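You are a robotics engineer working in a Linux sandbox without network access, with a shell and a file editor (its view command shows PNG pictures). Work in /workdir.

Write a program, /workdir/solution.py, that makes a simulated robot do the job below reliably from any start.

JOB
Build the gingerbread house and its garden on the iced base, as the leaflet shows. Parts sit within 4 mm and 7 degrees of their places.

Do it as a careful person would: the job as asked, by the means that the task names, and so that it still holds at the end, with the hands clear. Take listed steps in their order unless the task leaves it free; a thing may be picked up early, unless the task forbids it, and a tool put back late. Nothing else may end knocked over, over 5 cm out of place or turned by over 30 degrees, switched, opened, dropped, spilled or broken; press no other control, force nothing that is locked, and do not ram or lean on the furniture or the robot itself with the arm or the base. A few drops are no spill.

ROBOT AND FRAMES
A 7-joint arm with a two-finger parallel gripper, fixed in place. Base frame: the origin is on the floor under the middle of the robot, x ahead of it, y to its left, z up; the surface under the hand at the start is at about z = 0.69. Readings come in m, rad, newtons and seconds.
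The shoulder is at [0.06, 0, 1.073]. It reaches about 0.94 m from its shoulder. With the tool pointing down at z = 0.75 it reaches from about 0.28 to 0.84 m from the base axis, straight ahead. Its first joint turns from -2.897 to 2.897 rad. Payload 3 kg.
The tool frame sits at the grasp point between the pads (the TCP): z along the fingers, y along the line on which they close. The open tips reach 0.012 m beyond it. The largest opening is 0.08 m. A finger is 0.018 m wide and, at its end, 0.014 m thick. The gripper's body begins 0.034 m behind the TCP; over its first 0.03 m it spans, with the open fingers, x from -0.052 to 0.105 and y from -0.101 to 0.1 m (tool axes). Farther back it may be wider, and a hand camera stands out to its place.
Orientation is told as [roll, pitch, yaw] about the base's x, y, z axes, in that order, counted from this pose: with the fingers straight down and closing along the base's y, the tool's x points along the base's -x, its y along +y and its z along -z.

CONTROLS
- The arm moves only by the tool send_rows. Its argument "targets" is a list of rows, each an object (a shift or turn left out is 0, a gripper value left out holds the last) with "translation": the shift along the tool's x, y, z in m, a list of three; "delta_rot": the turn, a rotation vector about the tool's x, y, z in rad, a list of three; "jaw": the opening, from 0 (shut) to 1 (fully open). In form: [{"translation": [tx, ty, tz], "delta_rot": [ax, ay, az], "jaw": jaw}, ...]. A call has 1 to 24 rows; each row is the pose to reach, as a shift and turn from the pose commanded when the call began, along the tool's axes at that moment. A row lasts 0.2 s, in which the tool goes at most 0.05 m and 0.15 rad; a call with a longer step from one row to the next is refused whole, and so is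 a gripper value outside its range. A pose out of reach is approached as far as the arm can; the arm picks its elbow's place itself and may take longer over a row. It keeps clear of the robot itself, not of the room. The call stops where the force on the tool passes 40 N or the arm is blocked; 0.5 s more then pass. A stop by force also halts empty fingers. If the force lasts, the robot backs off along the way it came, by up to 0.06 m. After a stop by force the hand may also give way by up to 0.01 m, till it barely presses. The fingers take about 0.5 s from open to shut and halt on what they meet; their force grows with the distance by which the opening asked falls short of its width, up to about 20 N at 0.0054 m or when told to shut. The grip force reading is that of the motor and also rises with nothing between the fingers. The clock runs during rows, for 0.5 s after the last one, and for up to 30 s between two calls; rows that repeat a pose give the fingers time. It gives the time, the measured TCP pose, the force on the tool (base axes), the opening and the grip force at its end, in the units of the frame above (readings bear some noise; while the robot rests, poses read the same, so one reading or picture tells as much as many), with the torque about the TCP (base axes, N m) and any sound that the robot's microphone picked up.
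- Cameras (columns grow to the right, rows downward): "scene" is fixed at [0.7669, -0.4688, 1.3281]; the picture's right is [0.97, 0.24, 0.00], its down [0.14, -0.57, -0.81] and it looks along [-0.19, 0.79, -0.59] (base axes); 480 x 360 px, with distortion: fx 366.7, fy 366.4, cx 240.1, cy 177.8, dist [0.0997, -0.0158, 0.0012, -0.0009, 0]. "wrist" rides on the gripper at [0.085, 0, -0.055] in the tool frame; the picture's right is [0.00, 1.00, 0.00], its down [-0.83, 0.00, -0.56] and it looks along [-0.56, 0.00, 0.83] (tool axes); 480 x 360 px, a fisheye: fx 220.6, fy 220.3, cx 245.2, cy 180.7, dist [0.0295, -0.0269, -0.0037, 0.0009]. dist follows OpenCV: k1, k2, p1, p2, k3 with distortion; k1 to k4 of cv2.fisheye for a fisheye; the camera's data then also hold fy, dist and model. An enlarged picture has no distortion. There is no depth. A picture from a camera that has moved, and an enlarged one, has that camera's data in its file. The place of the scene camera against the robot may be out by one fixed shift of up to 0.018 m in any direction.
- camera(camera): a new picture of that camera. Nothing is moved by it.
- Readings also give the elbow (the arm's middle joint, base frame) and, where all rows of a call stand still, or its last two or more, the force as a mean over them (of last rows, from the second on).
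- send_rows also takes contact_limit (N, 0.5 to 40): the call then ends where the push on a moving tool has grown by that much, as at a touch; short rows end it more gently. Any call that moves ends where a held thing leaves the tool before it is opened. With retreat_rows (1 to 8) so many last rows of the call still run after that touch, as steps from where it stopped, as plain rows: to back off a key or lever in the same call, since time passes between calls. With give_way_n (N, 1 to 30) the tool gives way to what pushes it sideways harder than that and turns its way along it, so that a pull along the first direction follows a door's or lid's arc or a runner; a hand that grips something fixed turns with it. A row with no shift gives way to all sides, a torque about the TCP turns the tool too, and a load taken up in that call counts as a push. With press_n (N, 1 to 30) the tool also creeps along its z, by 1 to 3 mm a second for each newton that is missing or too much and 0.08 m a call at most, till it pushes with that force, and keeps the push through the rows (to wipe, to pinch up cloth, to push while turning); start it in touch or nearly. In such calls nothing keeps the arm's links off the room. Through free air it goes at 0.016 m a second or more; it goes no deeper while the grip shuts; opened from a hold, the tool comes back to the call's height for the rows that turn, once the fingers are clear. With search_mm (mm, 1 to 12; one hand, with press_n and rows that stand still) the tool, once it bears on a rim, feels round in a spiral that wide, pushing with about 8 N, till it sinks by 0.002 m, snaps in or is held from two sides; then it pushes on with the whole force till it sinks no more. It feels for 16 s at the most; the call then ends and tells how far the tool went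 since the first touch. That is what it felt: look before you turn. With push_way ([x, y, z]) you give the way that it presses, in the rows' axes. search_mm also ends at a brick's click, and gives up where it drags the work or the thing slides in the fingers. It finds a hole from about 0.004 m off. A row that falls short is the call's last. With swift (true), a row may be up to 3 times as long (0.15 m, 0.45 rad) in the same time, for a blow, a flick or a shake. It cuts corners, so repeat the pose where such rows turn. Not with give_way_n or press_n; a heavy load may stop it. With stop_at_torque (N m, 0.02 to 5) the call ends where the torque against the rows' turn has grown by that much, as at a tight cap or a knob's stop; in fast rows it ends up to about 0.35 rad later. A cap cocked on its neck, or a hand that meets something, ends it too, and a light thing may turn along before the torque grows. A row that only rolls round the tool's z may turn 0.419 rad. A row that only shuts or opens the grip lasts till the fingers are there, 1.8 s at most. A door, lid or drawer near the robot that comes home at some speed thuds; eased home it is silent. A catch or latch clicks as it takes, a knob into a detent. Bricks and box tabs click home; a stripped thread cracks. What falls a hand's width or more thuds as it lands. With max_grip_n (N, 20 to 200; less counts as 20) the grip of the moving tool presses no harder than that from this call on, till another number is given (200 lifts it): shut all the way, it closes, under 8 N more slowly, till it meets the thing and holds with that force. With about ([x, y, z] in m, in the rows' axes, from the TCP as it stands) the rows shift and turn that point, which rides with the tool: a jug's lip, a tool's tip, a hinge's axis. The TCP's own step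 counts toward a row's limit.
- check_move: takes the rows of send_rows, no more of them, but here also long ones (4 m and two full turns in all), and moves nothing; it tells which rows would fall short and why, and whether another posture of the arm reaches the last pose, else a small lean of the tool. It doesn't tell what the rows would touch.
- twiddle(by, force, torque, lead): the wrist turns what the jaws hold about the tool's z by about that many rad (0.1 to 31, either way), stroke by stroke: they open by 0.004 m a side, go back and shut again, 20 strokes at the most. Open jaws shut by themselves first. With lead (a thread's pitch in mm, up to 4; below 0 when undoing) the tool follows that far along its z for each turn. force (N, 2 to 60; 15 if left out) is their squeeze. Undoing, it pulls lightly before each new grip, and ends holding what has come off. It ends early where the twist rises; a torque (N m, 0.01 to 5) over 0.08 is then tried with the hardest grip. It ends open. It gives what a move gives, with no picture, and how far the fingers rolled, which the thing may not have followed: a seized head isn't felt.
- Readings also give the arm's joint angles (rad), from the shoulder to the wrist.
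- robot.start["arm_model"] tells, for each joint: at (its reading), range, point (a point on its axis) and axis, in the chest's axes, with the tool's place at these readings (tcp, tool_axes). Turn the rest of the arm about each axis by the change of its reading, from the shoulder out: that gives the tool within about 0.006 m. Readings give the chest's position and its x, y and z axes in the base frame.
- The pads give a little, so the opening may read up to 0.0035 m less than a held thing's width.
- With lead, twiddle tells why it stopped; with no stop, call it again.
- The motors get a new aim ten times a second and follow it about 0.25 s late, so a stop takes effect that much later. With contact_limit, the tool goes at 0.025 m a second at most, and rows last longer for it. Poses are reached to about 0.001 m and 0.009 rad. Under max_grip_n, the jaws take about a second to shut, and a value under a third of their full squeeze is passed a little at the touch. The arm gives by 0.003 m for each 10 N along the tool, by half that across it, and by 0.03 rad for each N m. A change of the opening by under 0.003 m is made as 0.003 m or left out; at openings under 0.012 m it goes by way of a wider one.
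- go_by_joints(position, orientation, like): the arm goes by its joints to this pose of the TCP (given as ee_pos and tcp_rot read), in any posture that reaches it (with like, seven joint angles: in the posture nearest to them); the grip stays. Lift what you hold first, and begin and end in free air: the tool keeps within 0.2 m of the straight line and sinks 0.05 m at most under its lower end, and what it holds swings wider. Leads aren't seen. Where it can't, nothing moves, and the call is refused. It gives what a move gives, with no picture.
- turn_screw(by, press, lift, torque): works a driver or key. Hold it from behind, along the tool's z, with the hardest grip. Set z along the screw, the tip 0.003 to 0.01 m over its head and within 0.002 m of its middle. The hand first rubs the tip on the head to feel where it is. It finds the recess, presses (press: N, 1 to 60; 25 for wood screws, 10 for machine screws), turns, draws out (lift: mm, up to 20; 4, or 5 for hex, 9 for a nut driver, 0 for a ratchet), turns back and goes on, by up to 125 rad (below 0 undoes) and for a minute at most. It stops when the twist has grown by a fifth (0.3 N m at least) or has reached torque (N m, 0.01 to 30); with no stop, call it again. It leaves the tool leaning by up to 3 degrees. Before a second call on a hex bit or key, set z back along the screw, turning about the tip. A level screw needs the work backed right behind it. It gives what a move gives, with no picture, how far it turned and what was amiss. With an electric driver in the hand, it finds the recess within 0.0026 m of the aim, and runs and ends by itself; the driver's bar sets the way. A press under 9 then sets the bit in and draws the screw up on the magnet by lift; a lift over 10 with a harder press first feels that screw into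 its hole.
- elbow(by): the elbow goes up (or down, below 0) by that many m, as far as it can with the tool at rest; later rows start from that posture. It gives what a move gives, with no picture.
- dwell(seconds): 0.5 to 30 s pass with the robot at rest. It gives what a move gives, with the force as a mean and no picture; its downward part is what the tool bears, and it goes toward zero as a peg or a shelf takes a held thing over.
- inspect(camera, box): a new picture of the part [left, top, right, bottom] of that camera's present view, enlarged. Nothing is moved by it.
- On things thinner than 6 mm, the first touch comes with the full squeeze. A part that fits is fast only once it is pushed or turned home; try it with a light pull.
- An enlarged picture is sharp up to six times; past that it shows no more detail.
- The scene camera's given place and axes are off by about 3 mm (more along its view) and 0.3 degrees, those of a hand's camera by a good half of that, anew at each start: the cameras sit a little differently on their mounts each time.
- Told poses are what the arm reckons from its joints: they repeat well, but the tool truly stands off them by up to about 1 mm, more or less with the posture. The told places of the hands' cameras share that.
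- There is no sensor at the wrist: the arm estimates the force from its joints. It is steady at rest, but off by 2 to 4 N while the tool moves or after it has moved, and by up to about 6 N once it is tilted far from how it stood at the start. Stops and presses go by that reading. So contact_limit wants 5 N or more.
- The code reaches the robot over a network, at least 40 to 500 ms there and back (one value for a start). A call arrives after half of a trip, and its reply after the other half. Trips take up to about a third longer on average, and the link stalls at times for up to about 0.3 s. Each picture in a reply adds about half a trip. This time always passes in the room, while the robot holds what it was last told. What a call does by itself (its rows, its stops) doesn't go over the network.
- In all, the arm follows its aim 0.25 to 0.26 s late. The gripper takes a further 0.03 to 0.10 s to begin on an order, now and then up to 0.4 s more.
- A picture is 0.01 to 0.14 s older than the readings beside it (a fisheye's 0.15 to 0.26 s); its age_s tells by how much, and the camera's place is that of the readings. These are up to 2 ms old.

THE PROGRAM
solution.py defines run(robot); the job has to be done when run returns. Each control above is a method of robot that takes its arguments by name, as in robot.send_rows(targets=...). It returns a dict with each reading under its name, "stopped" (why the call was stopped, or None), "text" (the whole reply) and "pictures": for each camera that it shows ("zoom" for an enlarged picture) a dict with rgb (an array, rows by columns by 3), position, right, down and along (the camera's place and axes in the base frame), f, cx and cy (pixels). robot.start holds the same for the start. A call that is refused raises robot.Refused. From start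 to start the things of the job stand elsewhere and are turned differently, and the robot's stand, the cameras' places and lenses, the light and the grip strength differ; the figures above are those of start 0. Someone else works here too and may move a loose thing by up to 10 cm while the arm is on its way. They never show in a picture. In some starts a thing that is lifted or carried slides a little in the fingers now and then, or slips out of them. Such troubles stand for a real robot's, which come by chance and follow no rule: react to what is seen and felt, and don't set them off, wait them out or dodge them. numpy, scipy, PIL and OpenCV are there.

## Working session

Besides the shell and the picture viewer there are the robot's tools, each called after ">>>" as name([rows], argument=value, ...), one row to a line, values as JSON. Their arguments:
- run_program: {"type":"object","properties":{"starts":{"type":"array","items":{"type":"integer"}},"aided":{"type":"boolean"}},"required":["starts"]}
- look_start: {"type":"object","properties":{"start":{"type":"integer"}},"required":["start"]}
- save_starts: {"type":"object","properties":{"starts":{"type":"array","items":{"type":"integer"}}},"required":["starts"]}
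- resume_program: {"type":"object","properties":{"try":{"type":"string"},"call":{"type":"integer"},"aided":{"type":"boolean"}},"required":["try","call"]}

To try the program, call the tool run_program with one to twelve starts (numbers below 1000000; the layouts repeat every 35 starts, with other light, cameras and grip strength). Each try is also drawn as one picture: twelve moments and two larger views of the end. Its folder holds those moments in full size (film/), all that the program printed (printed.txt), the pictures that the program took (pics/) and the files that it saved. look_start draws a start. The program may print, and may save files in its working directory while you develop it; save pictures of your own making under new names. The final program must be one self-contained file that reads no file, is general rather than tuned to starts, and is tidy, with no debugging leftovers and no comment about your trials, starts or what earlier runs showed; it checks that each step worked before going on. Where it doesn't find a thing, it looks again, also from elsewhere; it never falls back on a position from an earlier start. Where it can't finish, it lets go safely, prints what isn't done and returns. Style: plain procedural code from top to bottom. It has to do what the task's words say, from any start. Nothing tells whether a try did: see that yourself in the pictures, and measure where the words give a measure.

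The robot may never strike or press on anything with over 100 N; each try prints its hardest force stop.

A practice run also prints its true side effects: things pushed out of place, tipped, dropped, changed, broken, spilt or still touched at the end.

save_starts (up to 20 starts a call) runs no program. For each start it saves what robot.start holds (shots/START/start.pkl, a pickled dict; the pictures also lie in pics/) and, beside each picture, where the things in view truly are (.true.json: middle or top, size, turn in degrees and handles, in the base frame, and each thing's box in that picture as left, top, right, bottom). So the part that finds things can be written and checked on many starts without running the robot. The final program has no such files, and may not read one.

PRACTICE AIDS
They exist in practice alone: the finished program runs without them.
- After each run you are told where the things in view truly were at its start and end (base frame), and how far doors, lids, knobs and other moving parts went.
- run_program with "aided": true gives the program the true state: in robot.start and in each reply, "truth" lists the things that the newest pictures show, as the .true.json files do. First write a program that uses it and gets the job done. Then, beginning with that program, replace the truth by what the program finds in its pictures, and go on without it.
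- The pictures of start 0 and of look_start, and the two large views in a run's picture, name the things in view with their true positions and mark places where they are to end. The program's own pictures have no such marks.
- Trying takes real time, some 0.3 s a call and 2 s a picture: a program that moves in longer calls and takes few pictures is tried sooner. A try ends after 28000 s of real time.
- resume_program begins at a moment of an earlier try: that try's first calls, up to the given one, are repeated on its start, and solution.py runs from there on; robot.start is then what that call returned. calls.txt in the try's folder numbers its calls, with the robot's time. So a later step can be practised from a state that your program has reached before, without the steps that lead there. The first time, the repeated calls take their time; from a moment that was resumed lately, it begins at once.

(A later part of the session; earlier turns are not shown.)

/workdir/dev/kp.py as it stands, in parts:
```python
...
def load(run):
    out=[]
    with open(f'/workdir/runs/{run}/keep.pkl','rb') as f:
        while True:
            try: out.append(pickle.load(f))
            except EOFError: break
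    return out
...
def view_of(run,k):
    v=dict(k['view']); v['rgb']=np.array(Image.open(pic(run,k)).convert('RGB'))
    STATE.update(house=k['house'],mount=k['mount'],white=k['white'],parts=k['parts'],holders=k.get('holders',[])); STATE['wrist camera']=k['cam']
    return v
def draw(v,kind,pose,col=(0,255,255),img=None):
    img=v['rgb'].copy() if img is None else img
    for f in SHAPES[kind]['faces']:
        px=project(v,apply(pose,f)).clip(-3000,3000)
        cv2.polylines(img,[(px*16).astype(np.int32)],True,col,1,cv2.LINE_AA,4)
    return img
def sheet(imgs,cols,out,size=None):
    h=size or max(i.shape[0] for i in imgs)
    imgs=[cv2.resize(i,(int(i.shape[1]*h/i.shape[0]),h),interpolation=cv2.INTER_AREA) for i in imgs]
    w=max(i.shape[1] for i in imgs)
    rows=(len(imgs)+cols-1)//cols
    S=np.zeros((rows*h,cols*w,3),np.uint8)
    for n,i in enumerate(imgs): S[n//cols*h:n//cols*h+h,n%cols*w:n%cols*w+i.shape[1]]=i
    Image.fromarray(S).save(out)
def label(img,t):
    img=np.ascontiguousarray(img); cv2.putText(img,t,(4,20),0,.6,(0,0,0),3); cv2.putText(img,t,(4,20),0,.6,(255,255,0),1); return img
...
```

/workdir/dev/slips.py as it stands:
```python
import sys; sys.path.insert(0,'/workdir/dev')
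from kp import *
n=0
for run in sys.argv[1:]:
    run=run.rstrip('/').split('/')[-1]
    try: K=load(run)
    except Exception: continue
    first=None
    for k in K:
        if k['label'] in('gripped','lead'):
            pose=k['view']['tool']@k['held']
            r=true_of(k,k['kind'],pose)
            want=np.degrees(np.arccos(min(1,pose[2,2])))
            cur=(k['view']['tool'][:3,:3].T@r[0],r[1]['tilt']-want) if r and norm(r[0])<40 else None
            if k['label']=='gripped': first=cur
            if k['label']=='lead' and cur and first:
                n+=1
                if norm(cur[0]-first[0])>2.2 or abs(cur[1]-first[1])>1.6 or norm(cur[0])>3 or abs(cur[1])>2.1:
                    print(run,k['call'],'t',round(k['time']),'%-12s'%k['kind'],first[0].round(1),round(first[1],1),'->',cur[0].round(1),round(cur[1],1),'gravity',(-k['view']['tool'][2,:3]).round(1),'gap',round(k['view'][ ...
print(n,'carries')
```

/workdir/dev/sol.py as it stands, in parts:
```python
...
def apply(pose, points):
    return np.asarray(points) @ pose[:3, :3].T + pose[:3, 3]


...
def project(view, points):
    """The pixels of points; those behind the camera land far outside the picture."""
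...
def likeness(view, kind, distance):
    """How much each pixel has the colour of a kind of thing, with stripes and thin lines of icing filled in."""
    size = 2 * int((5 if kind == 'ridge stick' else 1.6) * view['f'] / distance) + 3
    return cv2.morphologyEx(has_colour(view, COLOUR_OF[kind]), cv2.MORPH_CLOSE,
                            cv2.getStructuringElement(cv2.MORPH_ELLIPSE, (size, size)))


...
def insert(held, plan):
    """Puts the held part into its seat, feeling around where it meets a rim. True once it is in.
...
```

>>> run_program(starts=[1,2,3,4,6,7,8,9,10,12,13,14], aided=true)

```text
start 1: the program ran to its end; ended at 918 s after 676 calls; force stops 0; side effects: none; picture: runs/015_start1/film.png
truly, at the start (base frame, m): heart gable middle [0.594, 0.025, 0.762], turned -90.0 degrees; window gable middle [0.519, -0.095, 0.762], turned -90.0 degrees; house wall middle [0.459, 0.025, 0.736], turned -90.0 degrees; fence piece middle [0.389, 0.025, 0.724], turned -90.0 degrees; tree foot middle [0.604, -0.51, 0.736], turned -90.0 degrees; house wall middle [0.434, -0.095, 0.736], turned -90.0 degrees; fence piece middle [0.369, -0.095, 0.724], turned -90.0 degrees; tree foot middle [0.604, -0.6, 0.736], turned -90.0 degrees; chocolate door middle [0.609, -0.105, 0.731], turned -90.0 degrees; tree top middle [0.539, -0.51, 0.739], turned -90.0 degrees; candy post middle [0.604, -0.685, 0.737], turned -90.0 degrees; roof panel middle [0.424, -0.515, 0.714], turned -90.0 degrees; tree top middle [0.539, -0.6, 0.739], turned -90.0 degrees; candy post middle [0.539, -0.685, 0.737], turned -90.0 degrees; roof panel middle [0.424, -0.63, 0.714], turned -90.0 degrees; red gumdrop middle [0.309, -0.42, 0.716], turned -90.0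 degrees
truly, at the end (base frame, m): heart gable middle [0.544, -0.31, 0.767], turned -90.0 degrees; window gable middle [0.453, -0.31, 0.767], turned -90.0 degrees; fence piece middle [0.381, -0.22, 0.729], turned -90.0 degrees; tree foot middle [0.514, -0.41, 0.741], turned -90.0 degrees; house wall middle [0.498, -0.354, 0.741], turned -180.0 degrees; fence piece middle [0.381, -0.4, 0.729], turned -90.0 degrees; tree foot middle [0.514, -0.21, 0.741], turned -90.0 degrees; chocolate door middle [0.443, -0.31, 0.736], turned -90.0 degrees; tree top middle [0.513, -0.411, 0.757], turned 180.0 degrees; candy post middle [0.381, -0.274, 0.742], turned -24.0 degrees; roof panel middle [0.499, -0.272, 0.805], turned -90.0 degrees; tree top middle [0.513, -0.21, 0.757], turned 180.0 degrees; candy post middle [0.381, -0.347, 0.742], turned -6.0 degrees; roof panel middle [0.499, -0.348, 0.805], turned -90.0 degrees; red gumdrop middle [0.434, -0.215, 0.721], turned -107.0 degrees; yellow gumdrop middle [0.408, -0.311, 0.721], turned -58.0 degrees
The house and its garden are built.

start 2: the program ran to its end; ended at 944 s after 668 calls; force stops 0; side effects: none; picture: runs/015_start2/film.png
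truly, at the start (base frame, m): heart gable middle [0.367, 0.544, 0.762], turned -45.0 degrees; window gable middle [0.399, 0.406, 0.762], turned -45.0 degrees; house wall middle [0.271, 0.448, 0.736], turned -45.0 degrees; fence piece middle [0.222, 0.399, 0.724], turned -45.0 degrees; tree foot middle [0.752, 0.173, 0.736], turned -45.0 degrees; house wall middle [0.339, 0.346, 0.736], turned -45.0 degrees; fence piece middle [0.293, 0.3, 0.724], turned -45.0 degrees; tree foot middle [0.816, 0.109, 0.736], turned -45.0 degrees; chocolate door middle [0.469, 0.463, 0.731], turned -45.0 degrees; tree top middle [0.706, 0.127, 0.739], turned -45.0 degrees; candy post middle [0.876, 0.049, 0.737], turned -45.0 degrees; roof panel middle [0.629, 0.042, 0.714], turned -45.0 degrees; tree top middle [0.77, 0.063, 0.739], turned -45.0 degrees; candy post middle [0.83, 0.003, 0.737], turned -45.0 degrees; roof panel middle [0.71, -0.039, 0.714], turned -45.0 degrees; red gumdrop middle [0.48, 0.028, 0.716], turned -45.0 degrees
truly, at the end (base frame, m): heart gable middle [0.569, 0.272, 0.767], turned -45.0 degrees; window gable middle [0.504, 0.208, 0.767], turned -45.0 degrees; fence piece middle [0.517, 0.093, 0.729], turned -45.0 degrees; tree foot middle [0.618, 0.179, 0.741], turned -45.0 degrees; house wall middle [0.567, 0.209, 0.741], turned -135.0 degrees; fence piece middle [0.39, 0.22, 0.729], turned -45.0 degrees; tree foot middle [0.476, 0.321, 0.741], turned -45.0 degrees; chocolate door middle [0.497, 0.201, 0.736], turned -45.0 degrees; tree top middle [0.476, 0.321, 0.757], turned -135.0 degrees; candy post middle [0.478, 0.131, 0.742], turned 46.0 degrees; roof panel middle [0.509, 0.266, 0.805], turned -45.0 degrees; tree top middle [0.618, 0.18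, 0.757], turned -135.0 degrees; candy post middle [0.427, 0.182, 0.742], turned -60.0 degrees; roof panel middle [0.564, 0.213, 0.805], turned -45.0 degrees; red gumdrop middle [0.423, 0.261, 0.721], turned -120.0 degrees; yellow gumdrop middle [0.477, 0.176, 0.729], turned 178.0 degrees
The house and its garden are built.

start 3: the program ran to its end; ended at 1030 s after 729 calls; force stops 1, the hardest at 40 N; side effects: none; picture: runs/015_start3/film.png
truly, at the start (base frame, m): heart gable middle [0.367, 0.615, 0.762], turned -45.0 degrees; window gable middle [0.399, 0.477, 0.762], turned -45.0 degrees; house wall middle [0.271, 0.519, 0.736], turned -45.0 degrees; fence piece middle [0.222, 0.47, 0.724], turned -45.0 degrees; tree foot middle [0.752, 0.243, 0.736], turned -45.0 degrees; house wall middle [0.339, 0.417, 0.736], turned -45.0 degrees; fence piece middle [0.293, 0.371, 0.724], turned -45.0 degrees; tree foot middle [0.816, 0.18, 0.736], turned -45.0 degrees; chocolate door middle [0.469, 0.533, 0.731], turned -45.0 degrees; tree top middle [0.706, 0.197, 0.739], turned -45.0 degrees; candy post middle [0.876, 0.12, 0.737], turned -45.0 degrees; roof panel middle [0.629, 0.113, 0.714], turned -45.0 degrees; tree top middle [0.77, 0.134, 0.739], turned -45.0 degrees; candy post middle [0.83, 0.074, 0.737], turned -45.0 degrees; roof panel middle [0.71, 0.031, 0.714], turned -45.0 degrees; red gumdrop middle [0.48, 0.098, 0.716], turned -45.0 degrees
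truly, at the end (base frame, m): heart gable middle [0.569, 0.343, 0.767], turned -45.0 degrees; window gable middle [0.505, 0.279, 0.767], turned -45.0 degrees; house wall middle [0.568, 0.28, 0.741], turned -135.0 degrees; fence piece middle [0.518, 0.164, 0.729], turned -45.0 degrees; tree foot middle [0.619, 0.251, 0.741], turned -45.0 degrees; fence piece middle [0.39, 0.292, 0.729], turned -45.0 degrees; tree foot middle [0.477, 0.393, 0.741], turned -45.0 degrees; chocolate door middle [0.497, 0.272, 0.736], turned -45.0 degrees; tree top middle [0.619, 0.251, 0.757], turned -135.0 degrees; candy post middle [0.479, 0.202, 0.742], turned 44.0 degrees; roof panel middle [0.51, 0.338, 0.805], turned -45.0 degrees; tree top middle [0.478, 0.393, 0.757], turned -135.0 degrees; candy post middle [0.428, 0.253, 0.742], turned -60.0 degrees; roof panel middle [0.564, 0.284, 0.805], turned -45.0 degrees; red gumdrop middle [0.424, 0.333, 0.721], turned -129.0 degrees; yellow gumdrop middle [0.474, 0.248, 0.721], turned -30.0 degrees
The house and its garden are built.

start 4: the program ran to its end; ended at 1157 s after 669 calls; force stops 0; side effects: none; picture: runs/015_start4/film.png
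truly, at the start (base frame, m): heart gable middle [0.594, 0.075, 0.762], turned -90.0 degrees; window gable middle [0.519, -0.045, 0.762], turned -90.0 degrees; house wall middle [0.459, 0.075, 0.736], turned -90.0 degrees; fence piece middle [0.389, 0.075, 0.724], turned -90.0 degrees; tree foot middle [0.604, -0.46, 0.736], turned -90.0 degrees; house wall middle [0.434, -0.045, 0.736], turned -90.0 degrees; fence piece middle [0.369, -0.045, 0.724], turned -90.0 degrees; tree foot middle [0.604, -0.55, 0.736], turned -90.0 degrees; chocolate door middle [0.609, -0.055, 0.731], turned -90.0 degrees; tree top middle [0.539, -0.46, 0.739], turned -90.0 degrees; candy post middle [0.604, -0.635, 0.737], turned -90.0 degrees; roof panel middle [0.424, -0.465, 0.714], turned -90.0 degrees; tree top middle [0.539, -0.55, 0.739], turned -90.0 degrees; candy post middle [0.539, -0.635, 0.737], turned -90.0 degrees; roof panel middle [0.424, -0.58, 0.714], turned -90.0 degrees; red gumdrop middle [0.309, -0.37, 0.716], turned -90.0 degrees
truly, at the end (base frame, m): heart gable middle [0.544, -0.26, 0.767], turned -90.0 degrees; window gable middle [0.454, -0.26, 0.767], turned -90.0 degrees; fence piece middle [0.381, -0.17, 0.729], turned -90.0 degrees; tree foot middle [0.514, -0.36, 0.741], turned -90.0 degrees; fence piece middle [0.381, -0.35, 0.729], turned -90.0 degrees; tree foot middle [0.514, -0.16, 0.741], turned -90.0 degrees; tree top middle [0.514, -0.36, 0.757], turned 0.0 degrees; candy post middle [0.381, -0.296, 0.742], turned -17.0 degrees; roof panel middle [0.499, -0.298, 0.805], turned -90.0 degrees; tree top middle [0.514, -0.161, 0.757], turned 180.0 degrees; candy post middle [0.381, -0.224, 0.742], turned -23.0 degrees; roof panel middle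 [0.499, -0.222, 0.805], turned -90.0 degrees; red gumdrop middle [0.434, -0.165, 0.721], turned -134.0 degrees; yellow gumdrop middle [0.408, -0.26, 0.721], turned -29.0 degrees; purple gumdrop middle [0.434, -0.355, 0.721], turned -87.0 degrees; ridge candy stick middle [0.499, -0.26, 0.832], turned 180.0 degrees
The house and its garden are built.

start 6: the program ran to its end; ended at 1106 s after 707 calls; force stops 0; side effects: none; picture: runs/015_start6/film.png
truly, at the start (base frame, m): heart gable middle [0.367, 0.544, 0.762], turned -45.0 degrees; window gable middle [0.399, 0.406, 0.762], turned -45.0 degrees; house wall middle [0.271, 0.448, 0.736], turned -45.0 degrees; fence piece middle [0.222, 0.399, 0.724], turned -45.0 degrees; tree foot middle [0.752, 0.173, 0.736], turned -45.0 degrees; house wall middle [0.339, 0.346, 0.736], turned -45.0 degrees; fence piece middle [0.293, 0.3, 0.724], turned -45.0 degrees; tree foot middle [0.816, 0.109, 0.736], turned -45.0 degrees; chocolate door middle [0.469, 0.463, 0.731], turned -45.0 degrees; tree top middle [0.706, 0.127, 0.739], turned -45.0 degrees; candy post middle [0.876, 0.049, 0.737], turned -45.0 degrees; roof panel middle [0.629, 0.042, 0.714], turned -45.0 degrees; tree top middle [0.77, 0.063, 0.739], turned -45.0 degrees; candy post middle [0.83, 0.003, 0.737], turned -45.0 degrees; roof panel middle [0.71, -0.039, 0.714], turned -45.0 degrees; red gumdrop middle [0.48, 0.028, 0.716], turned -45.0 degrees
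truly, at the end (base frame, m): heart gable middle [0.568, 0.271, 0.767], turned -45.0 degrees; window gable middle [0.504, 0.207, 0.767], turned -45.0 degrees; house wall middle [0.505, 0.271, 0.741], turned -135.0 degrees; fence piece middle [0.517, 0.093, 0.729], turned -45.0 degrees; tree foot middle [0.618, 0.179, 0.741], turned -45.0 degrees; fence piece middle [0.389, 0.22, 0.729], turned -45.0 degrees; tree foot middle [0.476, 0.32, 0.741], turned -45.0 degrees; chocolate door middle [0.497, 0.201, 0.736], turned -45.0 degrees; tree top middle [0.617, 0.179, 0.757], turned 45.0 degrees; candy post middle [0.478, 0.131, 0.742], turned 41.0 degrees; roof panel middle [0.509, 0.266, 0.805], turned -45.0 degrees; tree top middle [0.476, 0.32, 0.757], turned -135.0 degrees; candy post middle [0.428, 0.182, 0.742], turned -60.0 degrees; roof panel middle [0.563, 0.212, 0.805], turned -45.0 degrees; red gumdrop middle [0.424, 0.26, 0.721], turned -135.0 degrees; yellow gumdrop middle [0.473, 0.176, 0.721], turned -164.0 degrees
The house and its garden are built.

start 7: the program ran to its end; ended at 876 s after 560 calls; force stops 0; side effects: none; picture: runs/015_start7/film.png
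truly, at the start (base frame, m): heart gable middle [0.594, 0.075, 0.762], turned -90.0 degrees; window gable middle [0.519, -0.045, 0.762], turned -90.0 degrees; house wall middle [0.459, 0.075, 0.736], turned -90.0 degrees; fence piece middle [0.389, 0.075, 0.724], turned -90.0 degrees; tree foot middle [0.604, -0.46, 0.736], turned -90.0 degrees; house wall middle [0.434, -0.045, 0.736], turned -90.0 degrees; fence piece middle [0.369, -0.045, 0.724], turned -90.0 degrees; tree foot middle [0.604, -0.55, 0.736], turned -90.0 degrees; chocolate door middle [0.609, -0.055, 0.731], turned -90.0 degrees; tree top middle [0.539, -0.46, 0.739], turned -90.0 degrees; candy post middle [0.604, -0.635, 0.737], turned -90.0 degrees; roof panel middle [0.424, -0.465, 0.714], turned -90.0 degrees; tree top middle [0.539, -0.55, 0.739], turned -90.0 degrees; candy post middle [0.539, -0.635, 0.737], turned -90.0 degrees; roof panel middle [0.424, -0.58, 0.714], turned -90.0 degrees; red gumdrop middle [0.309, -0.37, 0.716], turned -90.0 degrees
truly, at the end (base frame, m): heart gable middle [0.545, -0.26, 0.767], turned -90.0 degrees; window gable middle [0.454, -0.26, 0.767], turned -90.0 degrees; house wall middle [0.499, -0.303, 0.741], turned -180.0 degrees; fence piece middle [0.389, 0.075, 0.724], turned -90.0 degrees; tree foot middle [0.514, -0.36, 0.741], turned -90.0 degrees; fence piece middle [0.369, -0.045, 0.724], turned -90.0 degrees; tree foot middle [0.515, -0.16, 0.741], turned -90.0 degrees; chocolate door middle [0.443, -0.26, 0.736], turned -90.0 degrees; tree top middle [0.514, -0.36, 0.757], turned -1.0 degrees; candy post middle [0.604, -0.635, 0.737], turned -90.0 degrees; roof panel middle [0.499, -0.222, 0.805], turned -90.0 degrees; tree top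 middle [0.514, -0.161, 0.757], turned 180.0 degrees; candy post middle [0.539, -0.635, 0.737], turned -90.0 degrees; roof panel middle [0.5, -0.298, 0.805], turned -90.0 degrees; red gumdrop middle [0.434, -0.165, 0.721], turned -133.0 degrees; yellow gumdrop middle [0.346, 0.092, 0.716], turned -50.0 degrees
Not done: yellow gumdrop, purple gumdrop, left post, right post, left fence, right fence

start 8: the program ran to its end; ended at 845 s after 541 calls; force stops 0; side effects: none; picture: runs/015_start8/film.png
truly, at the start (base frame, m): heart gable middle [0.438, 0.473, 0.762], turned -45.0 degrees; window gable middle [0.469, 0.335, 0.762], turned -45.0 degrees; house wall middle [0.342, 0.378, 0.736], turned -45.0 degrees; fence piece middle [0.293, 0.328, 0.724], turned -45.0 degrees; tree foot middle [0.823, 0.102, 0.736], turned -45.0 degrees; house wall middle [0.409, 0.275, 0.736], turned -45.0 degrees; fence piece middle [0.363, 0.229, 0.724], turned -45.0 degrees; tree foot middle [0.887, 0.038, 0.736], turned -45.0 degrees; chocolate door middle [0.54, 0.392, 0.731], turned -45.0 degrees; tree top middle [0.777, 0.056, 0.739], turned -45.0 degrees; candy post middle [0.947, -0.022, 0.737], turned -45.0 degrees; roof panel middle [0.699, -0.029, 0.714], turned -45.0 degrees; tree top middle [0.841, -0.008, 0.739], turned -45.0 degrees; candy post middle [0.901, -0.068, 0.737], turned -45.0 degrees; roof panel middle [0.781, -0.11, 0.714], turned -45.0 degrees; red gumdrop middle [0.551, -0.043, 0.716], turned -45.0 degrees
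truly, at the end (base frame, m): heart gable middle [0.639, 0.201, 0.767], turned -45.0 degrees; window gable middle [0.575, 0.137, 0.767], turned -45.0 degrees; fence piece middle [0.293, 0.328, 0.724], turned -45.0 degrees; tree foot middle [0.689, 0.109, 0.741], turned -45.0 degrees; house wall middle [0.639, 0.138, 0.741], turned -135.0 degrees; fence piece middle [0.363, 0.229, 0.724], turned -45.0 degrees; tree foot middle [0.548, 0.251, 0.741], turned -45.0 degrees; chocolate door middle [0.568, 0.13, 0.736], turned -45.0 degrees; tree top middle [0.689, 0.109, 0.757], turned 45.0 degrees; candy post middle [0.947, -0.022, 0.737], turned -45.0 degrees; roof panel middle [0.58, 0.196, 0.805], turned -45.0 degrees; tree top middle [0.547, 0.25, 0.757], turned -135.0 degrees; candy post middle [0.901, -0.068, 0.737], turned -45.0 degrees; roof panel middle [0.635, 0.143, 0.805], turned -45.0 degrees; red gumdrop middle [0.495, 0.191, 0.721], turned -74.0 degrees; yellow gumdrop middle [0.33, 0.221, 0.716], turned 46.0 degrees
Not done: yellow gumdrop, purple gumdrop, left post, right post, left fence, right fence

start 9: the program ran to its end; ended at 946 s after 655 calls; force stops 0; side effects: none; picture: runs/015_start9/film.png
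truly, at the start (base frame, m): heart gable middle [0.508, -0.332, 0.762], turned -135.0 degrees; window gable middle [0.371, -0.363, 0.762], turned -135.0 degrees; house wall middle [0.413, -0.236, 0.736], turned -135.0 degrees; fence piece middle [0.363, -0.187, 0.724], turned -135.0 degrees; tree foot middle [0.137, -0.717, 0.736], turned -135.0 degrees; house wall middle [0.31, -0.303, 0.736], turned -135.0 degrees; fence piece middle [0.264, -0.257, 0.724], turned -135.0 degrees; tree foot middle [0.074, -0.781, 0.736], turned -135.0 degrees; chocolate door middle [0.427, -0.434, 0.731], turned -135.0 degrees; tree top middle [0.091, -0.671, 0.739], turned -135.0 degrees; candy post middle [0.013, -0.841, 0.737], turned -135.0 degrees; roof panel middle [0.006, -0.593, 0.714], turned -135.0 degrees; tree top middle [0.028, -0.735, 0.739], turned -135.0 degrees; candy post middle [-0.033, -0.795, 0.737], turned -135.0 degrees; roof panel middle [-0.075, -0.675, 0.714], turned -135.0 degrees; red gumdrop middle [-0.008, -0.445, 0.716], turned -135.0 degrees
truly, at the end (base frame, m): heart gable middle [0.236, -0.533, 0.767], turned -135.0 degrees; window gable middle [0.173, -0.469, 0.767], turned -135.0 degrees; fence piece middle [0.185, -0.354, 0.729], turned -135.0 degrees; tree foot middle [0.144, -0.583, 0.741], turned -135.0 degrees; house wall middle [0.235, -0.47, 0.741], turned 135.0 degrees; fence piece middle [0.057, -0.481, 0.729], turned -135.0 degrees; tree foot middle [0.286, -0.442, 0.741], turned -135.0 degrees; chocolate door middle [0.165, -0.462, 0.736], turned -135.0 degrees; tree top middle [0.144, -0.582, 0.757], turned -45.0 degrees; candy post middle [0.095, -0.443, 0.742], turned -65.0 degrees; roof panel middle [0.177, -0.528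, 0.805], turned -135.0 degrees; tree top middle [0.285, -0.442, 0.757], turned 134.0 degrees; candy post middle [0.146, -0.392, 0.742], turned -60.0 degrees; roof panel middle [0.231, -0.474, 0.805], turned -135.0 degrees; red gumdrop middle [0.226, -0.388, 0.721], turned -178.0 degrees; yellow gumdrop middle [0.141, -0.437, 0.721], turned 13.0 degrees
The house and its garden are built.

start 10: the program ran to its end; ended at 1163 s after 659 calls; force stops 0; side effects: none; picture: runs/015_start10/film.png
truly, at the start (base frame, m): heart gable middle [0.402, 0.579, 0.762], turned -45.0 degrees; window gable middle [0.434, 0.441, 0.762], turned -45.0 degrees; house wall middle [0.307, 0.484, 0.736], turned -45.0 degrees; fence piece middle [0.257, 0.434, 0.724], turned -45.0 degrees; tree foot middle [0.788, 0.208, 0.736], turned -45.0 degrees; house wall middle [0.374, 0.381, 0.736], turned -45.0 degrees; fence piece middle [0.328, 0.335, 0.724], turned -45.0 degrees; tree foot middle [0.851, 0.144, 0.736], turned -45.0 degrees; chocolate door middle [0.505, 0.498, 0.731], turned -45.0 degrees; tree top middle [0.742, 0.162, 0.739], turned -45.0 degrees; candy post middle [0.911, 0.084, 0.737], turned -45.0 degrees; roof panel middle [0.664, 0.077, 0.714], turned -45.0 degrees; tree top middle [0.805, 0.098, 0.739], turned -45.0 degrees; candy post middle [0.865, 0.038, 0.737], turned -45.0 degrees; roof panel middle [0.745, -0.004, 0.714], turned -45.0 degrees; red gumdrop middle [0.515, 0.063, 0.716], turned -45.0 degrees
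truly, at the end (base frame, m): heart gable middle [0.604, 0.307, 0.767], turned -45.0 degrees; window gable middle [0.54, 0.243, 0.767], turned -45.0 degrees; fence piece middle [0.425, 0.256, 0.729], turned -45.0 degrees; tree foot middle [0.653, 0.215, 0.741], turned -45.0 degrees; house wall middle [0.541, 0.306, 0.741], turned -135.0 degrees; fence piece middle [0.552, 0.128, 0.729], turned -46.0 degrees; tree foot middle [0.512, 0.356, 0.741], turned -45.0 degrees; chocolate door middle [0.533, 0.236, 0.736], turned -45.0 degrees; tree top middle [0.653, 0.214, 0.757], turned 45.0 degrees; candy post middle [0.514, 0.166, 0.742], turned 33.0 degrees; roof panel middle [0.546, 0.303, 0.805], turned -45.0 degrees; tree top middle [0.512, 0.355, 0.757], turned -135.0 degrees; candy post middle [0.463, 0.217, 0.742], turned -79.0 degrees; roof panel middle [0.599, 0.248, 0.805], turned -45.0 degrees; red gumdrop middle [0.459, 0.297, 0.721], turned -120.0 degrees; yellow gumdrop middle [0.508, 0.212, 0.721], turned -15.0 degrees
The house and its garden are built.

start 12: the program ran to its end; ended at 970 s after 693 calls; force stops 0; side effects: none; picture: runs/015_start12/film.png
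truly, at the start (base frame, m): heart gable middle [0.332, 0.721, 0.762], turned -45.0 degrees; window gable middle [0.363, 0.583, 0.762], turned -45.0 degrees; house wall middle [0.236, 0.625, 0.736], turned -45.0 degrees; fence piece middle [0.187, 0.576, 0.724], turned -45.0 degrees; tree foot middle [0.717, 0.349, 0.736], turned -45.0 degrees; house wall middle [0.303, 0.523, 0.736], turned -45.0 degrees; fence piece middle [0.257, 0.477, 0.724], turned -45.0 degrees; tree foot middle [0.781, 0.286, 0.736], turned -45.0 degrees; chocolate door middle [0.434, 0.639, 0.731], turned -45.0 degrees; tree top middle [0.671, 0.303, 0.739], turned -45.0 degrees; candy post middle [0.841, 0.226, 0.737], turned -45.0 degrees; roof panel middle [0.593, 0.218, 0.714], turned -45.0 degrees; tree top middle [0.735, 0.24, 0.739], turned -45.0 degrees; candy post middle [0.795, 0.18, 0.737], turned -45.0 degrees; roof panel middle [0.675, 0.137, 0.714], turned -45.0 degrees; red gumdrop middle [0.445, 0.204, 0.716], turned -45.0 degrees
truly, at the end (base frame, m): heart gable middle [0.533, 0.448, 0.767], turned -45.0 degrees; window gable middle [0.469, 0.384, 0.767], turned -45.0 degrees; fence piece middle [0.481, 0.269, 0.729], turned -45.0 degrees; tree foot middle [0.583, 0.357, 0.741], turned -45.0 degrees; house wall middle [0.532, 0.385, 0.741], turned -135.0 degrees; fence piece middle [0.354, 0.396, 0.729], turned -45.0 degrees; tree foot middle [0.441, 0.497, 0.741], turned -45.0 degrees; chocolate door middle [0.462, 0.377, 0.736], turned -45.0 degrees; tree top middle [0.583, 0.357, 0.757], turned -135.0 degrees; candy post middle [0.392, 0.359, 0.742], turned -94.0 degrees; roof panel middle [0.473, 0.443, 0.805], turned -45.0 degrees; tree top middle [0.44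, 0.497, 0.757], turned -135.0 degrees; candy post middle [0.444, 0.307, 0.742], turned -2.0 degrees; roof panel middle [0.528, 0.389, 0.805], turned -45.0 degrees; red gumdrop middle [0.388, 0.438, 0.721], turned -134.0 degrees; yellow gumdrop middle [0.438, 0.352, 0.721], turned 90.0 degrees
The house and its garden are built.

start 13: the program ran to its end; ended at 1083 s after 665 calls; force stops 0; side effects: none; picture: runs/015_start13/film.png
truly, at the start (base frame, m): heart gable middle [0.438, 0.544, 0.762], turned -45.0 degrees; window gable middle [0.47, 0.406, 0.762], turned -45.0 degrees; house wall middle [0.342, 0.448, 0.736], turned -45.0 degrees; fence piece middle [0.293, 0.399, 0.724], turned -45.0 degrees; tree foot middle [0.823, 0.173, 0.736], turned -45.0 degrees; house wall middle [0.409, 0.346, 0.736], turned -45.0 degrees; fence piece middle [0.363, 0.3, 0.724], turned -45.0 degrees; tree foot middle [0.887, 0.109, 0.736], turned -45.0 degrees; chocolate door middle [0.54, 0.462, 0.731], turned -45.0 degrees; tree top middle [0.777, 0.127, 0.739], turned -45.0 degrees; candy post middle [0.947, 0.049, 0.737], turned -45.0 degrees; roof panel middle [0.699, 0.042, 0.714], turned -45.0 degrees; tree top middle [0.841, 0.063, 0.739], turned -45.0 degrees; candy post middle [0.901, 0.003, 0.737], turned -45.0 degrees; roof panel middle [0.781, -0.04, 0.714], turned -45.0 degrees; red gumdrop middle [0.551, 0.028, 0.716], turned -45.0 degrees
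truly, at the end (base frame, m): heart gable middle [0.639, 0.272, 0.767], turned -45.0 degrees; window gable middle [0.575, 0.207, 0.767], turned -45.0 degrees; house wall middle [0.638, 0.209, 0.741], turned -135.0 degrees; fence piece middle [0.46, 0.22, 0.729], turned -45.0 degrees; tree foot middle [0.688, 0.18, 0.741], turned -45.0 degrees; fence piece middle [0.587, 0.092, 0.729], turned -45.0 degrees; tree foot middle [0.547, 0.321, 0.741], turned -45.0 degrees; chocolate door middle [0.568, 0.2, 0.736], turned -45.0 degrees; tree top middle [0.548, 0.321, 0.757], turned -135.0 degrees; candy post middle [0.55, 0.13, 0.742], turned 32.0 degrees; roof panel middle [0.634, 0.212, 0.805], turned -45.0 degrees; tree top middle [0.689, 0.18, 0.757], turned 45.0 degrees; candy post middle [0.498, 0.182, 0.742], turned -77.0 degrees; roof panel middle [0.58, 0.267, 0.805], turned -45.0 degrees; red gumdrop middle [0.494, 0.261, 0.721], turned -74.0 degrees; yellow gumdrop middle [0.544, 0.176, 0.721], turned 131.0 degrees
The house and its garden are built.

start 14: the program ran to its end; ended at 933 s after 688 calls; force stops 0; side effects: none; picture: runs/015_start14/film.png
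truly, at the start (base frame, m): heart gable middle [0.402, 0.579, 0.762], turned -45.0 degrees; window gable middle [0.434, 0.441, 0.762], turned -45.0 degrees; house wall middle [0.307, 0.484, 0.736], turned -45.0 degrees; fence piece middle [0.257, 0.434, 0.724], turned -45.0 degrees; tree foot middle [0.788, 0.208, 0.736], turned -45.0 degrees; house wall middle [0.374, 0.381, 0.736], turned -45.0 degrees; fence piece middle [0.328, 0.335, 0.724], turned -45.0 degrees; tree foot middle [0.851, 0.144, 0.736], turned -45.0 degrees; chocolate door middle [0.505, 0.498, 0.731], turned -45.0 degrees; tree top middle [0.742, 0.162, 0.739], turned -45.0 degrees; candy post middle [0.911, 0.084, 0.737], turned -45.0 degrees; roof panel middle [0.664, 0.077, 0.714], turned -45.0 degrees; tree top middle [0.805, 0.098, 0.739], turned -45.0 degrees; candy post middle [0.865, 0.038, 0.737], turned -45.0 degrees; roof panel middle [0.745, -0.004, 0.714], turned -45.0 degrees; red gumdrop middle [0.515, 0.063, 0.716], turned -45.0 degrees
truly, at the end (base frame, m): heart gable middle [0.604, 0.307, 0.767], turned -45.0 degrees; window gable middle [0.54, 0.243, 0.767], turned -45.0 degrees; house wall middle [0.541, 0.306, 0.741], turned -135.0 degrees; fence piece middle [0.552, 0.128, 0.729], turned -45.0 degrees; tree foot middle [0.654, 0.215, 0.741], turned -45.0 degrees; fence piece middle [0.425, 0.255, 0.729], turned -45.0 degrees; tree foot middle [0.512, 0.357, 0.741], turned -45.0 degrees; chocolate door middle [0.532, 0.236, 0.736], turned -45.0 degrees; tree top middle [0.653, 0.215, 0.757], turned -135.0 degrees; candy post middle [0.514, 0.167, 0.742], turned 38.0 degrees; roof panel middle [0.545, 0.302, 0.805], turned -45.0 degrees; tree top middle [0.512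, 0.357, 0.757], turned -135.0 degrees; candy post middle [0.463, 0.217, 0.742], turned -79.0 degrees; roof panel middle [0.599, 0.248, 0.805], turned -45.0 degrees; red gumdrop middle [0.458, 0.296, 0.721], turned -117.0 degrees; yellow gumdrop middle [0.508, 0.211, 0.721], turned -105.0 degrees
The house and its garden are built.
```

```bash
cd /workdir; python3 dev/slips.py runs/015_*; for r in runs/015_*; do echo "## $r"; grep -E "LOST|FAILED|NOT IN|REFUSED|sought|thud|no plan|found|40 N|force on the tool passed|blocked" $r/log.txt | cut -c1-170 | uniq -c | head -8; awk '/=====/ && $(NF-1)>0' $r/log.txt | head -3; done
```

```text
015_start12 77 t 102 gable        [ 0.5 -0.1 -0.6] -0.0 -> [ 4.8  0.1 19.1] -0.0 gravity [0.2 0.  1. ] gap 7.0
015_start3 550 t 774 yellow gumdrop [-1.5 -0.4 -1.4] -0.2 -> [-0.7  1.7 -0.7] 0.6 gravity [ 0.5 -0.   0.9] gap 16.6
015_start3 649 t 921 post         [ 1.6  0.6 -1.9] 0.9 -> [-1.2 -0.8 -3.5] 0.9 gravity [ 0.5 -0.   0.9] gap 15.1
015_start4 196 t 340 door         [ 1.   0.3 -0.6] -0.2 -> [-0.4  0.1  1.7] 0.7 gravity [-0.5 -0.   0.9] gap 26.7
015_start6 164 t 250 wall         [ 0.1  0.9 -0.3] -0.1 -> [ 0.4 -0.8 14.7] 0.9 gravity [0. 0. 1.] gap 6.5
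015_start6 487 t 756 red gumdrop  [0.6 1.2 0.3] -0.0 -> [ 0.6 -1.4 -0.8] -0.3 gravity [ 0.2 -0.   1. ] gap 16.7
015_start6 528 t 829 yellow gumdrop [-0.9  0.7 -0.4] -0.0 -> [ 1.4  0.3 -0.9] -0.4 gravity [ 0.5 -0.   0.9] gap 16.7
015_start7 77 t 105 gable        [-0.3  0.1 -0.8] -0.2 -> [-0.6  0.3 18.8] -0.1 gravity [-0.  0.  1.] gap 7.4
197 carries
## runs/015_start1
## runs/015_start10
## runs/015_start12
      1   #390 send_rows: stopped in row 5: the held thing left the tool; the commande {'heard': 'thud'}
      1 LOST 544.6 [320. -73. 160.]
      1 found [[  1.     0.    -0.   320.67]
===== right roof panel 1 566.3
## runs/015_start13
## runs/015_start14
===== yellow gumdrop 1 622.2
===== yellow gumdrop 2 661.5
## runs/015_start2
## runs/015_start3
      1   #717 send_rows: stopped in row 1: the force on the tool passed its limit at  {'mean force': [-0.53, -2.2, 7.49], 'stops so far': '1, the hardest at 40 N'}
## runs/015_start4
## runs/015_start6
      1 LOST 692.4 [  50. -152.   73.]
      1 found [[   0.64   -0.77    0.     85.2 ]
===== red gumdrop 1 720.4
## runs/015_start7
===== yellow gumdrop 1 706.7
===== yellow gumdrop 2 727.6
===== yellow gumdrop 3 749.2
## runs/015_start8
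===== yellow gumdrop 1 665.5
===== yellow gumdrop 2 689.2
===== yellow gumdrop 3 712.0
## runs/015_start9
```

```bash
cd /workdir && for s in 2 7 8; do echo "## $s"; sed -n '/===== yellow gumdrop 0/,/===== \(purple\|yellow gumdrop 2\)/p' runs/015_start$s/log.txt | cut -c1-190 | awk '!/check:/ || n++<6' | head -40; done
```

```text
## 2
===== yellow gumdrop 0 628.3
  #456 check: row 1, 2, 3, 4, 5, 6 (row 1: the arm would meet the robot's body; short by 0.04 m 
  #457 check: row 1, 2, 3, 4, 5, 6 (row 1: the arm would meet the robot's body; short by 0.04 m 
  #458 check: row 1, 2, 3, 4, 5, 6 (row 1: the arm would meet the robot's body; short by 0.039 m
  #459 check: row 4, 5, 6 (row 4: joint 4, 6 at its end (1 is at the shoulder); short by 0.25 m 
  #460 check: row 3, 4, 5, 6, 7 (row 3: the arm would meet the robot's body; short by 0.016 m an
plan 6 9.5 [6.7 6.5] 17 [ 0.  0. 29.] [144. 349. 731. 155. -30.] [473. 177. 736.  60. -30.] final
look 1 0.98 [ -0.05   0.7    0.    -0.     0.   -41.  ]
plan 1 7.1 [8.4 6.7] 17 [ 0.  0. 25.] [143. 349. 727. 183. -30.] [473. 177. 732.  45. -30.] final
there 0.69 89
grip [ 0.57  0.5  -0.1  -2.   -1.    5.  ] 16.8 [-0.016, 0.894, 0.848, 2.573, -0.738, 0.45, -1.684]
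carried 16.8 [-0.403, 0.693, 0.712, 2.702, 0.215, -0.559, -0.899]
base [ 0.62 -1.24  0.    0.   -0.   -1.  ] 190 213
  #483 send_rows: None {'out of reach, approached as far as the arm can': 'row 7 (row 7: joint 6 at its end (1 is at the shoulder); short by 0.004 m and 0.0 rad)'}
lower (0, 0) [-0.6 -1.5 23.2] False [1.9, 0.2, 2.1] 16.8
  #486 send_rows: None {'out of reach, approached as far as the arm can': 'row 22 (row 22: joint 6 at its end (1 is at the shoulder); short by 0.003 m and 0.0 rad)'}
  #487 send_rows: None {'out of reach, approached as far as the arm can': 'row 1 (row 1: joint 6 at its end (1 is at the shoulder); short by 0.005 m and 0.017 rad)'}
lower (0, -6) [-3.5 -3.4 15.6] False [2.5, -0.7, 1.4] 16.8
  #493 send_rows: None {'out of reach, approached as far as the arm can': 'row 8 (row 8: joint 6 at its end (1 is at the shoulder); short by 0.003 m and 0.0 rad)'}
lower (0, 0) [ 0.1  0.3 11.5] False [1.9, 0.1, 2.2] 16.8
unwind [-0.35  0.61  0.6   2.75  0.02 -0.54 -0.72] [ 462.  166. 1060.] [-1.894, 0.812, 2.162, 2.728, -0.813, 0.574, 0.119]
unwound [ 448.  161. 1072.] [0.375, -0.387, 0.016, 2.473, 0.01, 1.054, -0.791]
base [-0.15  0.94  0.   -0.   -0.   -1.  ] 211 211
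there 0.98 61
===== purple gumdrop 0 713.6
## 7
===== yellow gumdrop 0 680.4
plan 1 8.1 [6.3 6.5] 17 [ 0.  0. 27.] [346.  92. 729. 165. -30.] [ 409. -260.  734.   15.  -30.] final
look 1 0.62 [ 0.06 -0.55  0.   -0.    0.   44.  ]
plan 1 6.9 [6.4 6.5] 17 [ 0.  0. 27.] [346.  91. 729. 167. -30.] [ 409. -260.  734.   15.  -30.] final
there 0.08 106
===== yellow gumdrop 1 706.7
plan 1 6.9 [6.4 6.5] 17 [ 0.  0. 27.] [346.  91. 729. 167. -30.] [ 409. -260.  734.   15.  -30.] final
look 1 0.65 [ 0.25 -0.14  0.   -0.    0.   39.  ]
plan 1 6.9 [6.6 6.5] 17 [ 0.  0. 27.] [346.  91. 729. 170. -30.] [ 409. -260.  734.   15.  -30.] final
there 0.04 102
===== yellow gumdrop 2 727.6
## 8
===== yellow gumdrop 0 633.1
  #468 check: row 3, 4, 5, 6, 7 (row 3: joint 2, 7 at its end (1 is at the shoulder); short by 0
  #469 check: row 3, 4, 5, 6 (row 3: joint 2, 7 at its end (1 is at the shoulder); short by 0.00
plan 3 10.6 [6.5 6. ] 17 [ 0.  0. 25.] [330. 221. 727.  70. -30.] [543. 106. 732.  60. -30.] final
look 1 0.96 [ 0.44 -0.13 -0.   -0.   -0.   94.  ]
plan 1 8.9 [6.2 6.5] 17 [ 0.  0. 29.] [330. 222. 731. 210. -30.] [543. 106. 736.  60. -30.] final
there 0.0 91
===== yellow gumdrop 1 665.5
plan 1 8.0 [6.2 6.5] 17 [ 0.  0. 29.] [330. 222. 731. 210. -30.] [543. 106. 736.  60. -30.] final
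look 1 0.6 [  -0.1    -0.32   -0.      0.      0.   -196.  ]
plan 1 8.3 [6.2 6.5] 17 [ 0.  0. 29.] [331. 222. 731. 214. -30.] [543. 106. 736.  60. -30.] final
there 0.06 99
===== yellow gumdrop 2 689.2
```

```bash
cd /workdir && cat > /tmp/d.py <<'X'
import sys; sys.path.insert(0,'/workdir/dev')
from kp import *
ims=[]
for run,lab,kind in (('015_start7','pregrasp','yellow gumdrop'),('015_start8','pregrasp','yellow gumdrop'),('015_start14','pregrasp','yellow gumdrop'),('015_start7','look','yellow gumdrop'),('015_start2','after','yellow gumdrop'),('015_start2','end',None)):
    k=[k for k in load(run) if k['label']==lab and k.get('kind')==kind][0]
    v=view_of(run,k); pose=k.get('pose',k.get('target'))
    ims.append(label(draw(v,kind,pose) if kind and lab!='pregrasp' else v['rgb'].copy(),run+lab))
    if kind:
        ims.append(np.dstack([likeness(v,kind,100)*255]*3).astype(np.uint8))
        p=project(v,apply(pose,[[0,0,26]])).astype(int)[0]; c=v['rgb'][p[1]-5:p[1]+5,p[0]-5:p[0]+5].reshape(-1,3).mean(0); L=np.log((c+8)/(k['white']['wrist']+8)); print(run,c,L[0]-L[1],L[2]-L[1],L.max(),k['white'])
sheet(ims,4,'/tmp/a.png',330)
X
python3 /tmp/d.py; sed -n '/===== right fence/,$p' runs/015_start3/log.txt | cut -c1-200; sed -n '/===== right roof panel 0/,/===== ridge/p' runs/015_start12/log.txt | cut -c1-200;  sed -n '/===== red gumdrop 0/,/===== yellow/p' runs/015_start6/log.txt | cut -c1-200
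```

```text
015_start7 [121.09  76.13  37.4 ] 0.4483493212734153 -0.5655578221278694 -0.4176048237118992 {'wrist': array([188., 192., 182.])}
015_start8 [111.78  69.06  33.62] 0.4576016895895154 -0.5826670979649314 -0.40730012405389393 {'wrist': array([172., 175., 169.])}
015_start14 [174.33 141.53  50.07] 0.20624725572778163 -0.8862095958920627 -0.03327977483695216 {'wrist': array([180.5, 182. , 171. ])}
015_start7 [221.69 186.21  73.73] 0.1879932331818225 -0.8142256219217712 0.15861591447114592 {'wrist': array([188., 192., 182.])}
015_start2 [215.34 169.32  44.41] 0.2153147938151617 -1.1323181407317215 0.13058061478712887 {'wrist': array([188., 185., 169.])}
===== right fence 0 975.6
plan 1 1.5 [9.4 6.6] 6 [ 0.  0. 29.] [223. 470. 730. 135. -12.] [517. 164. 735. 135. -12.] final
look 1 0.98 [-0.7  -1.46  0.   -0.   -0.   -4.  ]
plan 1 1.5 [9.4 6.6] 6 [ 0.  0. 29.] [222. 469. 730. 135. -12.] [517. 164. 735. 135. -12.] final
there 0.91 116
grip [ 0.66 -0.35  0.38 -8.   -2.   -3.  ] 5.4 [0.55, 0.705, 0.496, 2.335, -0.658, 0.171, -0.775]
carried 5.4 [-0.557, 0.661, 0.757, 2.316, -0.571, 0.522, -1.717]
base [ 0.65 -0.48  0.   -0.    0.    2.  ] 59 61
lower (0, 0) [ 0.4  0.2 -0.2] False [0.8, -1.2, 3.0] 5.4
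  #717 send_rows: stopped in row 1: the force on the tool passed its limit at  {'mean force': [-0.53, -2.2, 7.49], 'stops so far': '1, the hardest at 40 N'}
base [ 0.12  0.69  0.   -0.    0.    4.  ] 80 80
there 0.93 197
real 1561.1046533584595 sim 1029.9
===== right roof panel 0 522.8
plan 1 0.0 [7.4 7.4] 22 [ 0.  0. 23.] [675. 138. 725. 135.  -0.] [531. 386. 816. 135. -45.] final
look 1 1.0 [-0.5  -0.27 -0.   -0.    0.    4.  ]
plan 1 0.0 [7.4 7.4] 22 [ 0.  0. 23.] [675. 138. 725. 135.  -0.] [531. 386. 816. 135. -45.] final
there 1.0 226
grip [-0.21 -0.71  0.03 -0.   -2.    1.  ] 21.1 [-0.017, 0.838, 0.234, 1.819, -0.346, 0.527, -1.915]
  #390 send_rows: stopped in row 5: the held thing left the tool; the commande {'heard': 'thud'}
LOST 544.6 [320. -73. 160.]
  #395 check: row 3 (row 3: joint 7 at its end (1 is at the shoulder); short by 0.002 m and 0.61
roof panel [0.73, 0.23, 0.23, 0.11, 0.75, 0.23, 0.23, 0.1, 0.66, 0.19, 0.15, 0.11]
found [[  1.     0.    -0.   320.67]
 [ -0.     1.    -0.   -72.49]
 [  0.     0.     1.   -19.18]]
===== right roof panel 1 566.3
plan 1 0.1 [7.3 7.4] 22 [ 0.  0. 23.] [676. 139. 724. 135.   0.] [531. 386. 816. 135. -45.] final
look 4 0.98 [-0.13  0.05  1.39 -3.    2.   -1.  ]
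plan 1 0.0 [7.4 7.4] 22 [ 0.  0. 23.] [676. 139. 725. 135.   0.] [531. 386. 816. 135. -45.] final
there 1.0 229
grip [-0.05  0.22 -0.35  0.    2.   -3.  ] 21.1 [-0.122, 0.864, 0.34, 1.805, -0.504, 0.557, -1.815]
carried 21.1 [-0.232, 0.869, 0.838, 1.84, 0.168, 0.916, -1.997]
base [ 0.42 -0.03  0.    0.    0.    0.  ] 109 133
lower (0, 0) [-0.3 -0.   0.5] False [0.7, 0.8, -0.4] 21.1
base [-0.02  0.06  0.    0.    0.    0.  ] 238 238
there 0.86 188
===== ridge stick 0 620.0
===== red gumdrop 0 665.0
plan 1 2.5 [9.9 7.1] 17 [ 0.  0. 25.] [481.  28. 727.  75. -12.] [424. 261. 732.   0. -12.] final
look 1 0.98 [ 0.27  0.32  0.   -0.    0.   -1.  ]
plan 1 2.3 [9.9 7.1] 17 [ 0.  0. 25.] [481.  28. 727.  75. -12.] [424. 261. 732.   0. -12.] final
there 0.96 104
grip [-0.27 -0.37 -0.64 -4.    2.    7.  ] 16.7 [-0.524, 0.576, 0.396, 2.58, -0.374, 0.012, -1.119]
  #448 send_rows: stopped in row 7: the held thing left the tool; the commande {}
LOST 692.4 [  50. -152.   73.]
red gumdrop [0.88, 0.43, 0.51, 0.36]
found [[   0.64   -0.77    0.     85.2 ]
 [   0.77    0.64   -0.   -173.99]
 [   0.      0.      1.    -18.  ]]
===== red gumdrop 1 720.4
unwind [-0.31 -0.1   1.08  2.66 -0.74  0.8  -0.79] [ 390.  212. 1060.] [0.003, -0.546, 0.763, 2.566, -0.276, 1.07, -1.339]
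unwound [ 413.  226. 1073.] [0.56, -0.387, 0.009, 2.471, 0.003, 1.059, -0.787]
plan 1 2.4 [9.9 7.1] 17 [ 0.  0. 25.] [474.  57. 727.  80. -12.] [424. 261. 732.   0. -12.] final
look 1 0.98 [-0.31  0.41  0.   -0.    0.   -3.  ]
plan 1 2.4 [9.9 7.1] 17 [ 0.  0. 25.] [474.  57. 727.  80. -12.] [424. 261. 732.   0. -12.] final
there 0.98 113
grip [ 0.19 -0.53 -0.23 -1.   -4.   -2.  ] 16.7 [-0.37, 0.553, 0.412, 2.602, 0.122, -0.009, -1.539]
carried 16.7 [1.21, 0.483, -0.358, 2.55, 0.845, -0.007, 0.049]
base [-1.32  0.19  0.    0.   -0.   -0.  ] 212 254
lower (0, 0) [-0.2  0.1  4.5] False [-0.8, 0.6, 3.3] 16.7
base [-0.12 -0.06  0.    0.    0.   -0.  ] 180 180
there 1.0 248
===== yellow gumdrop 0 776.0
```

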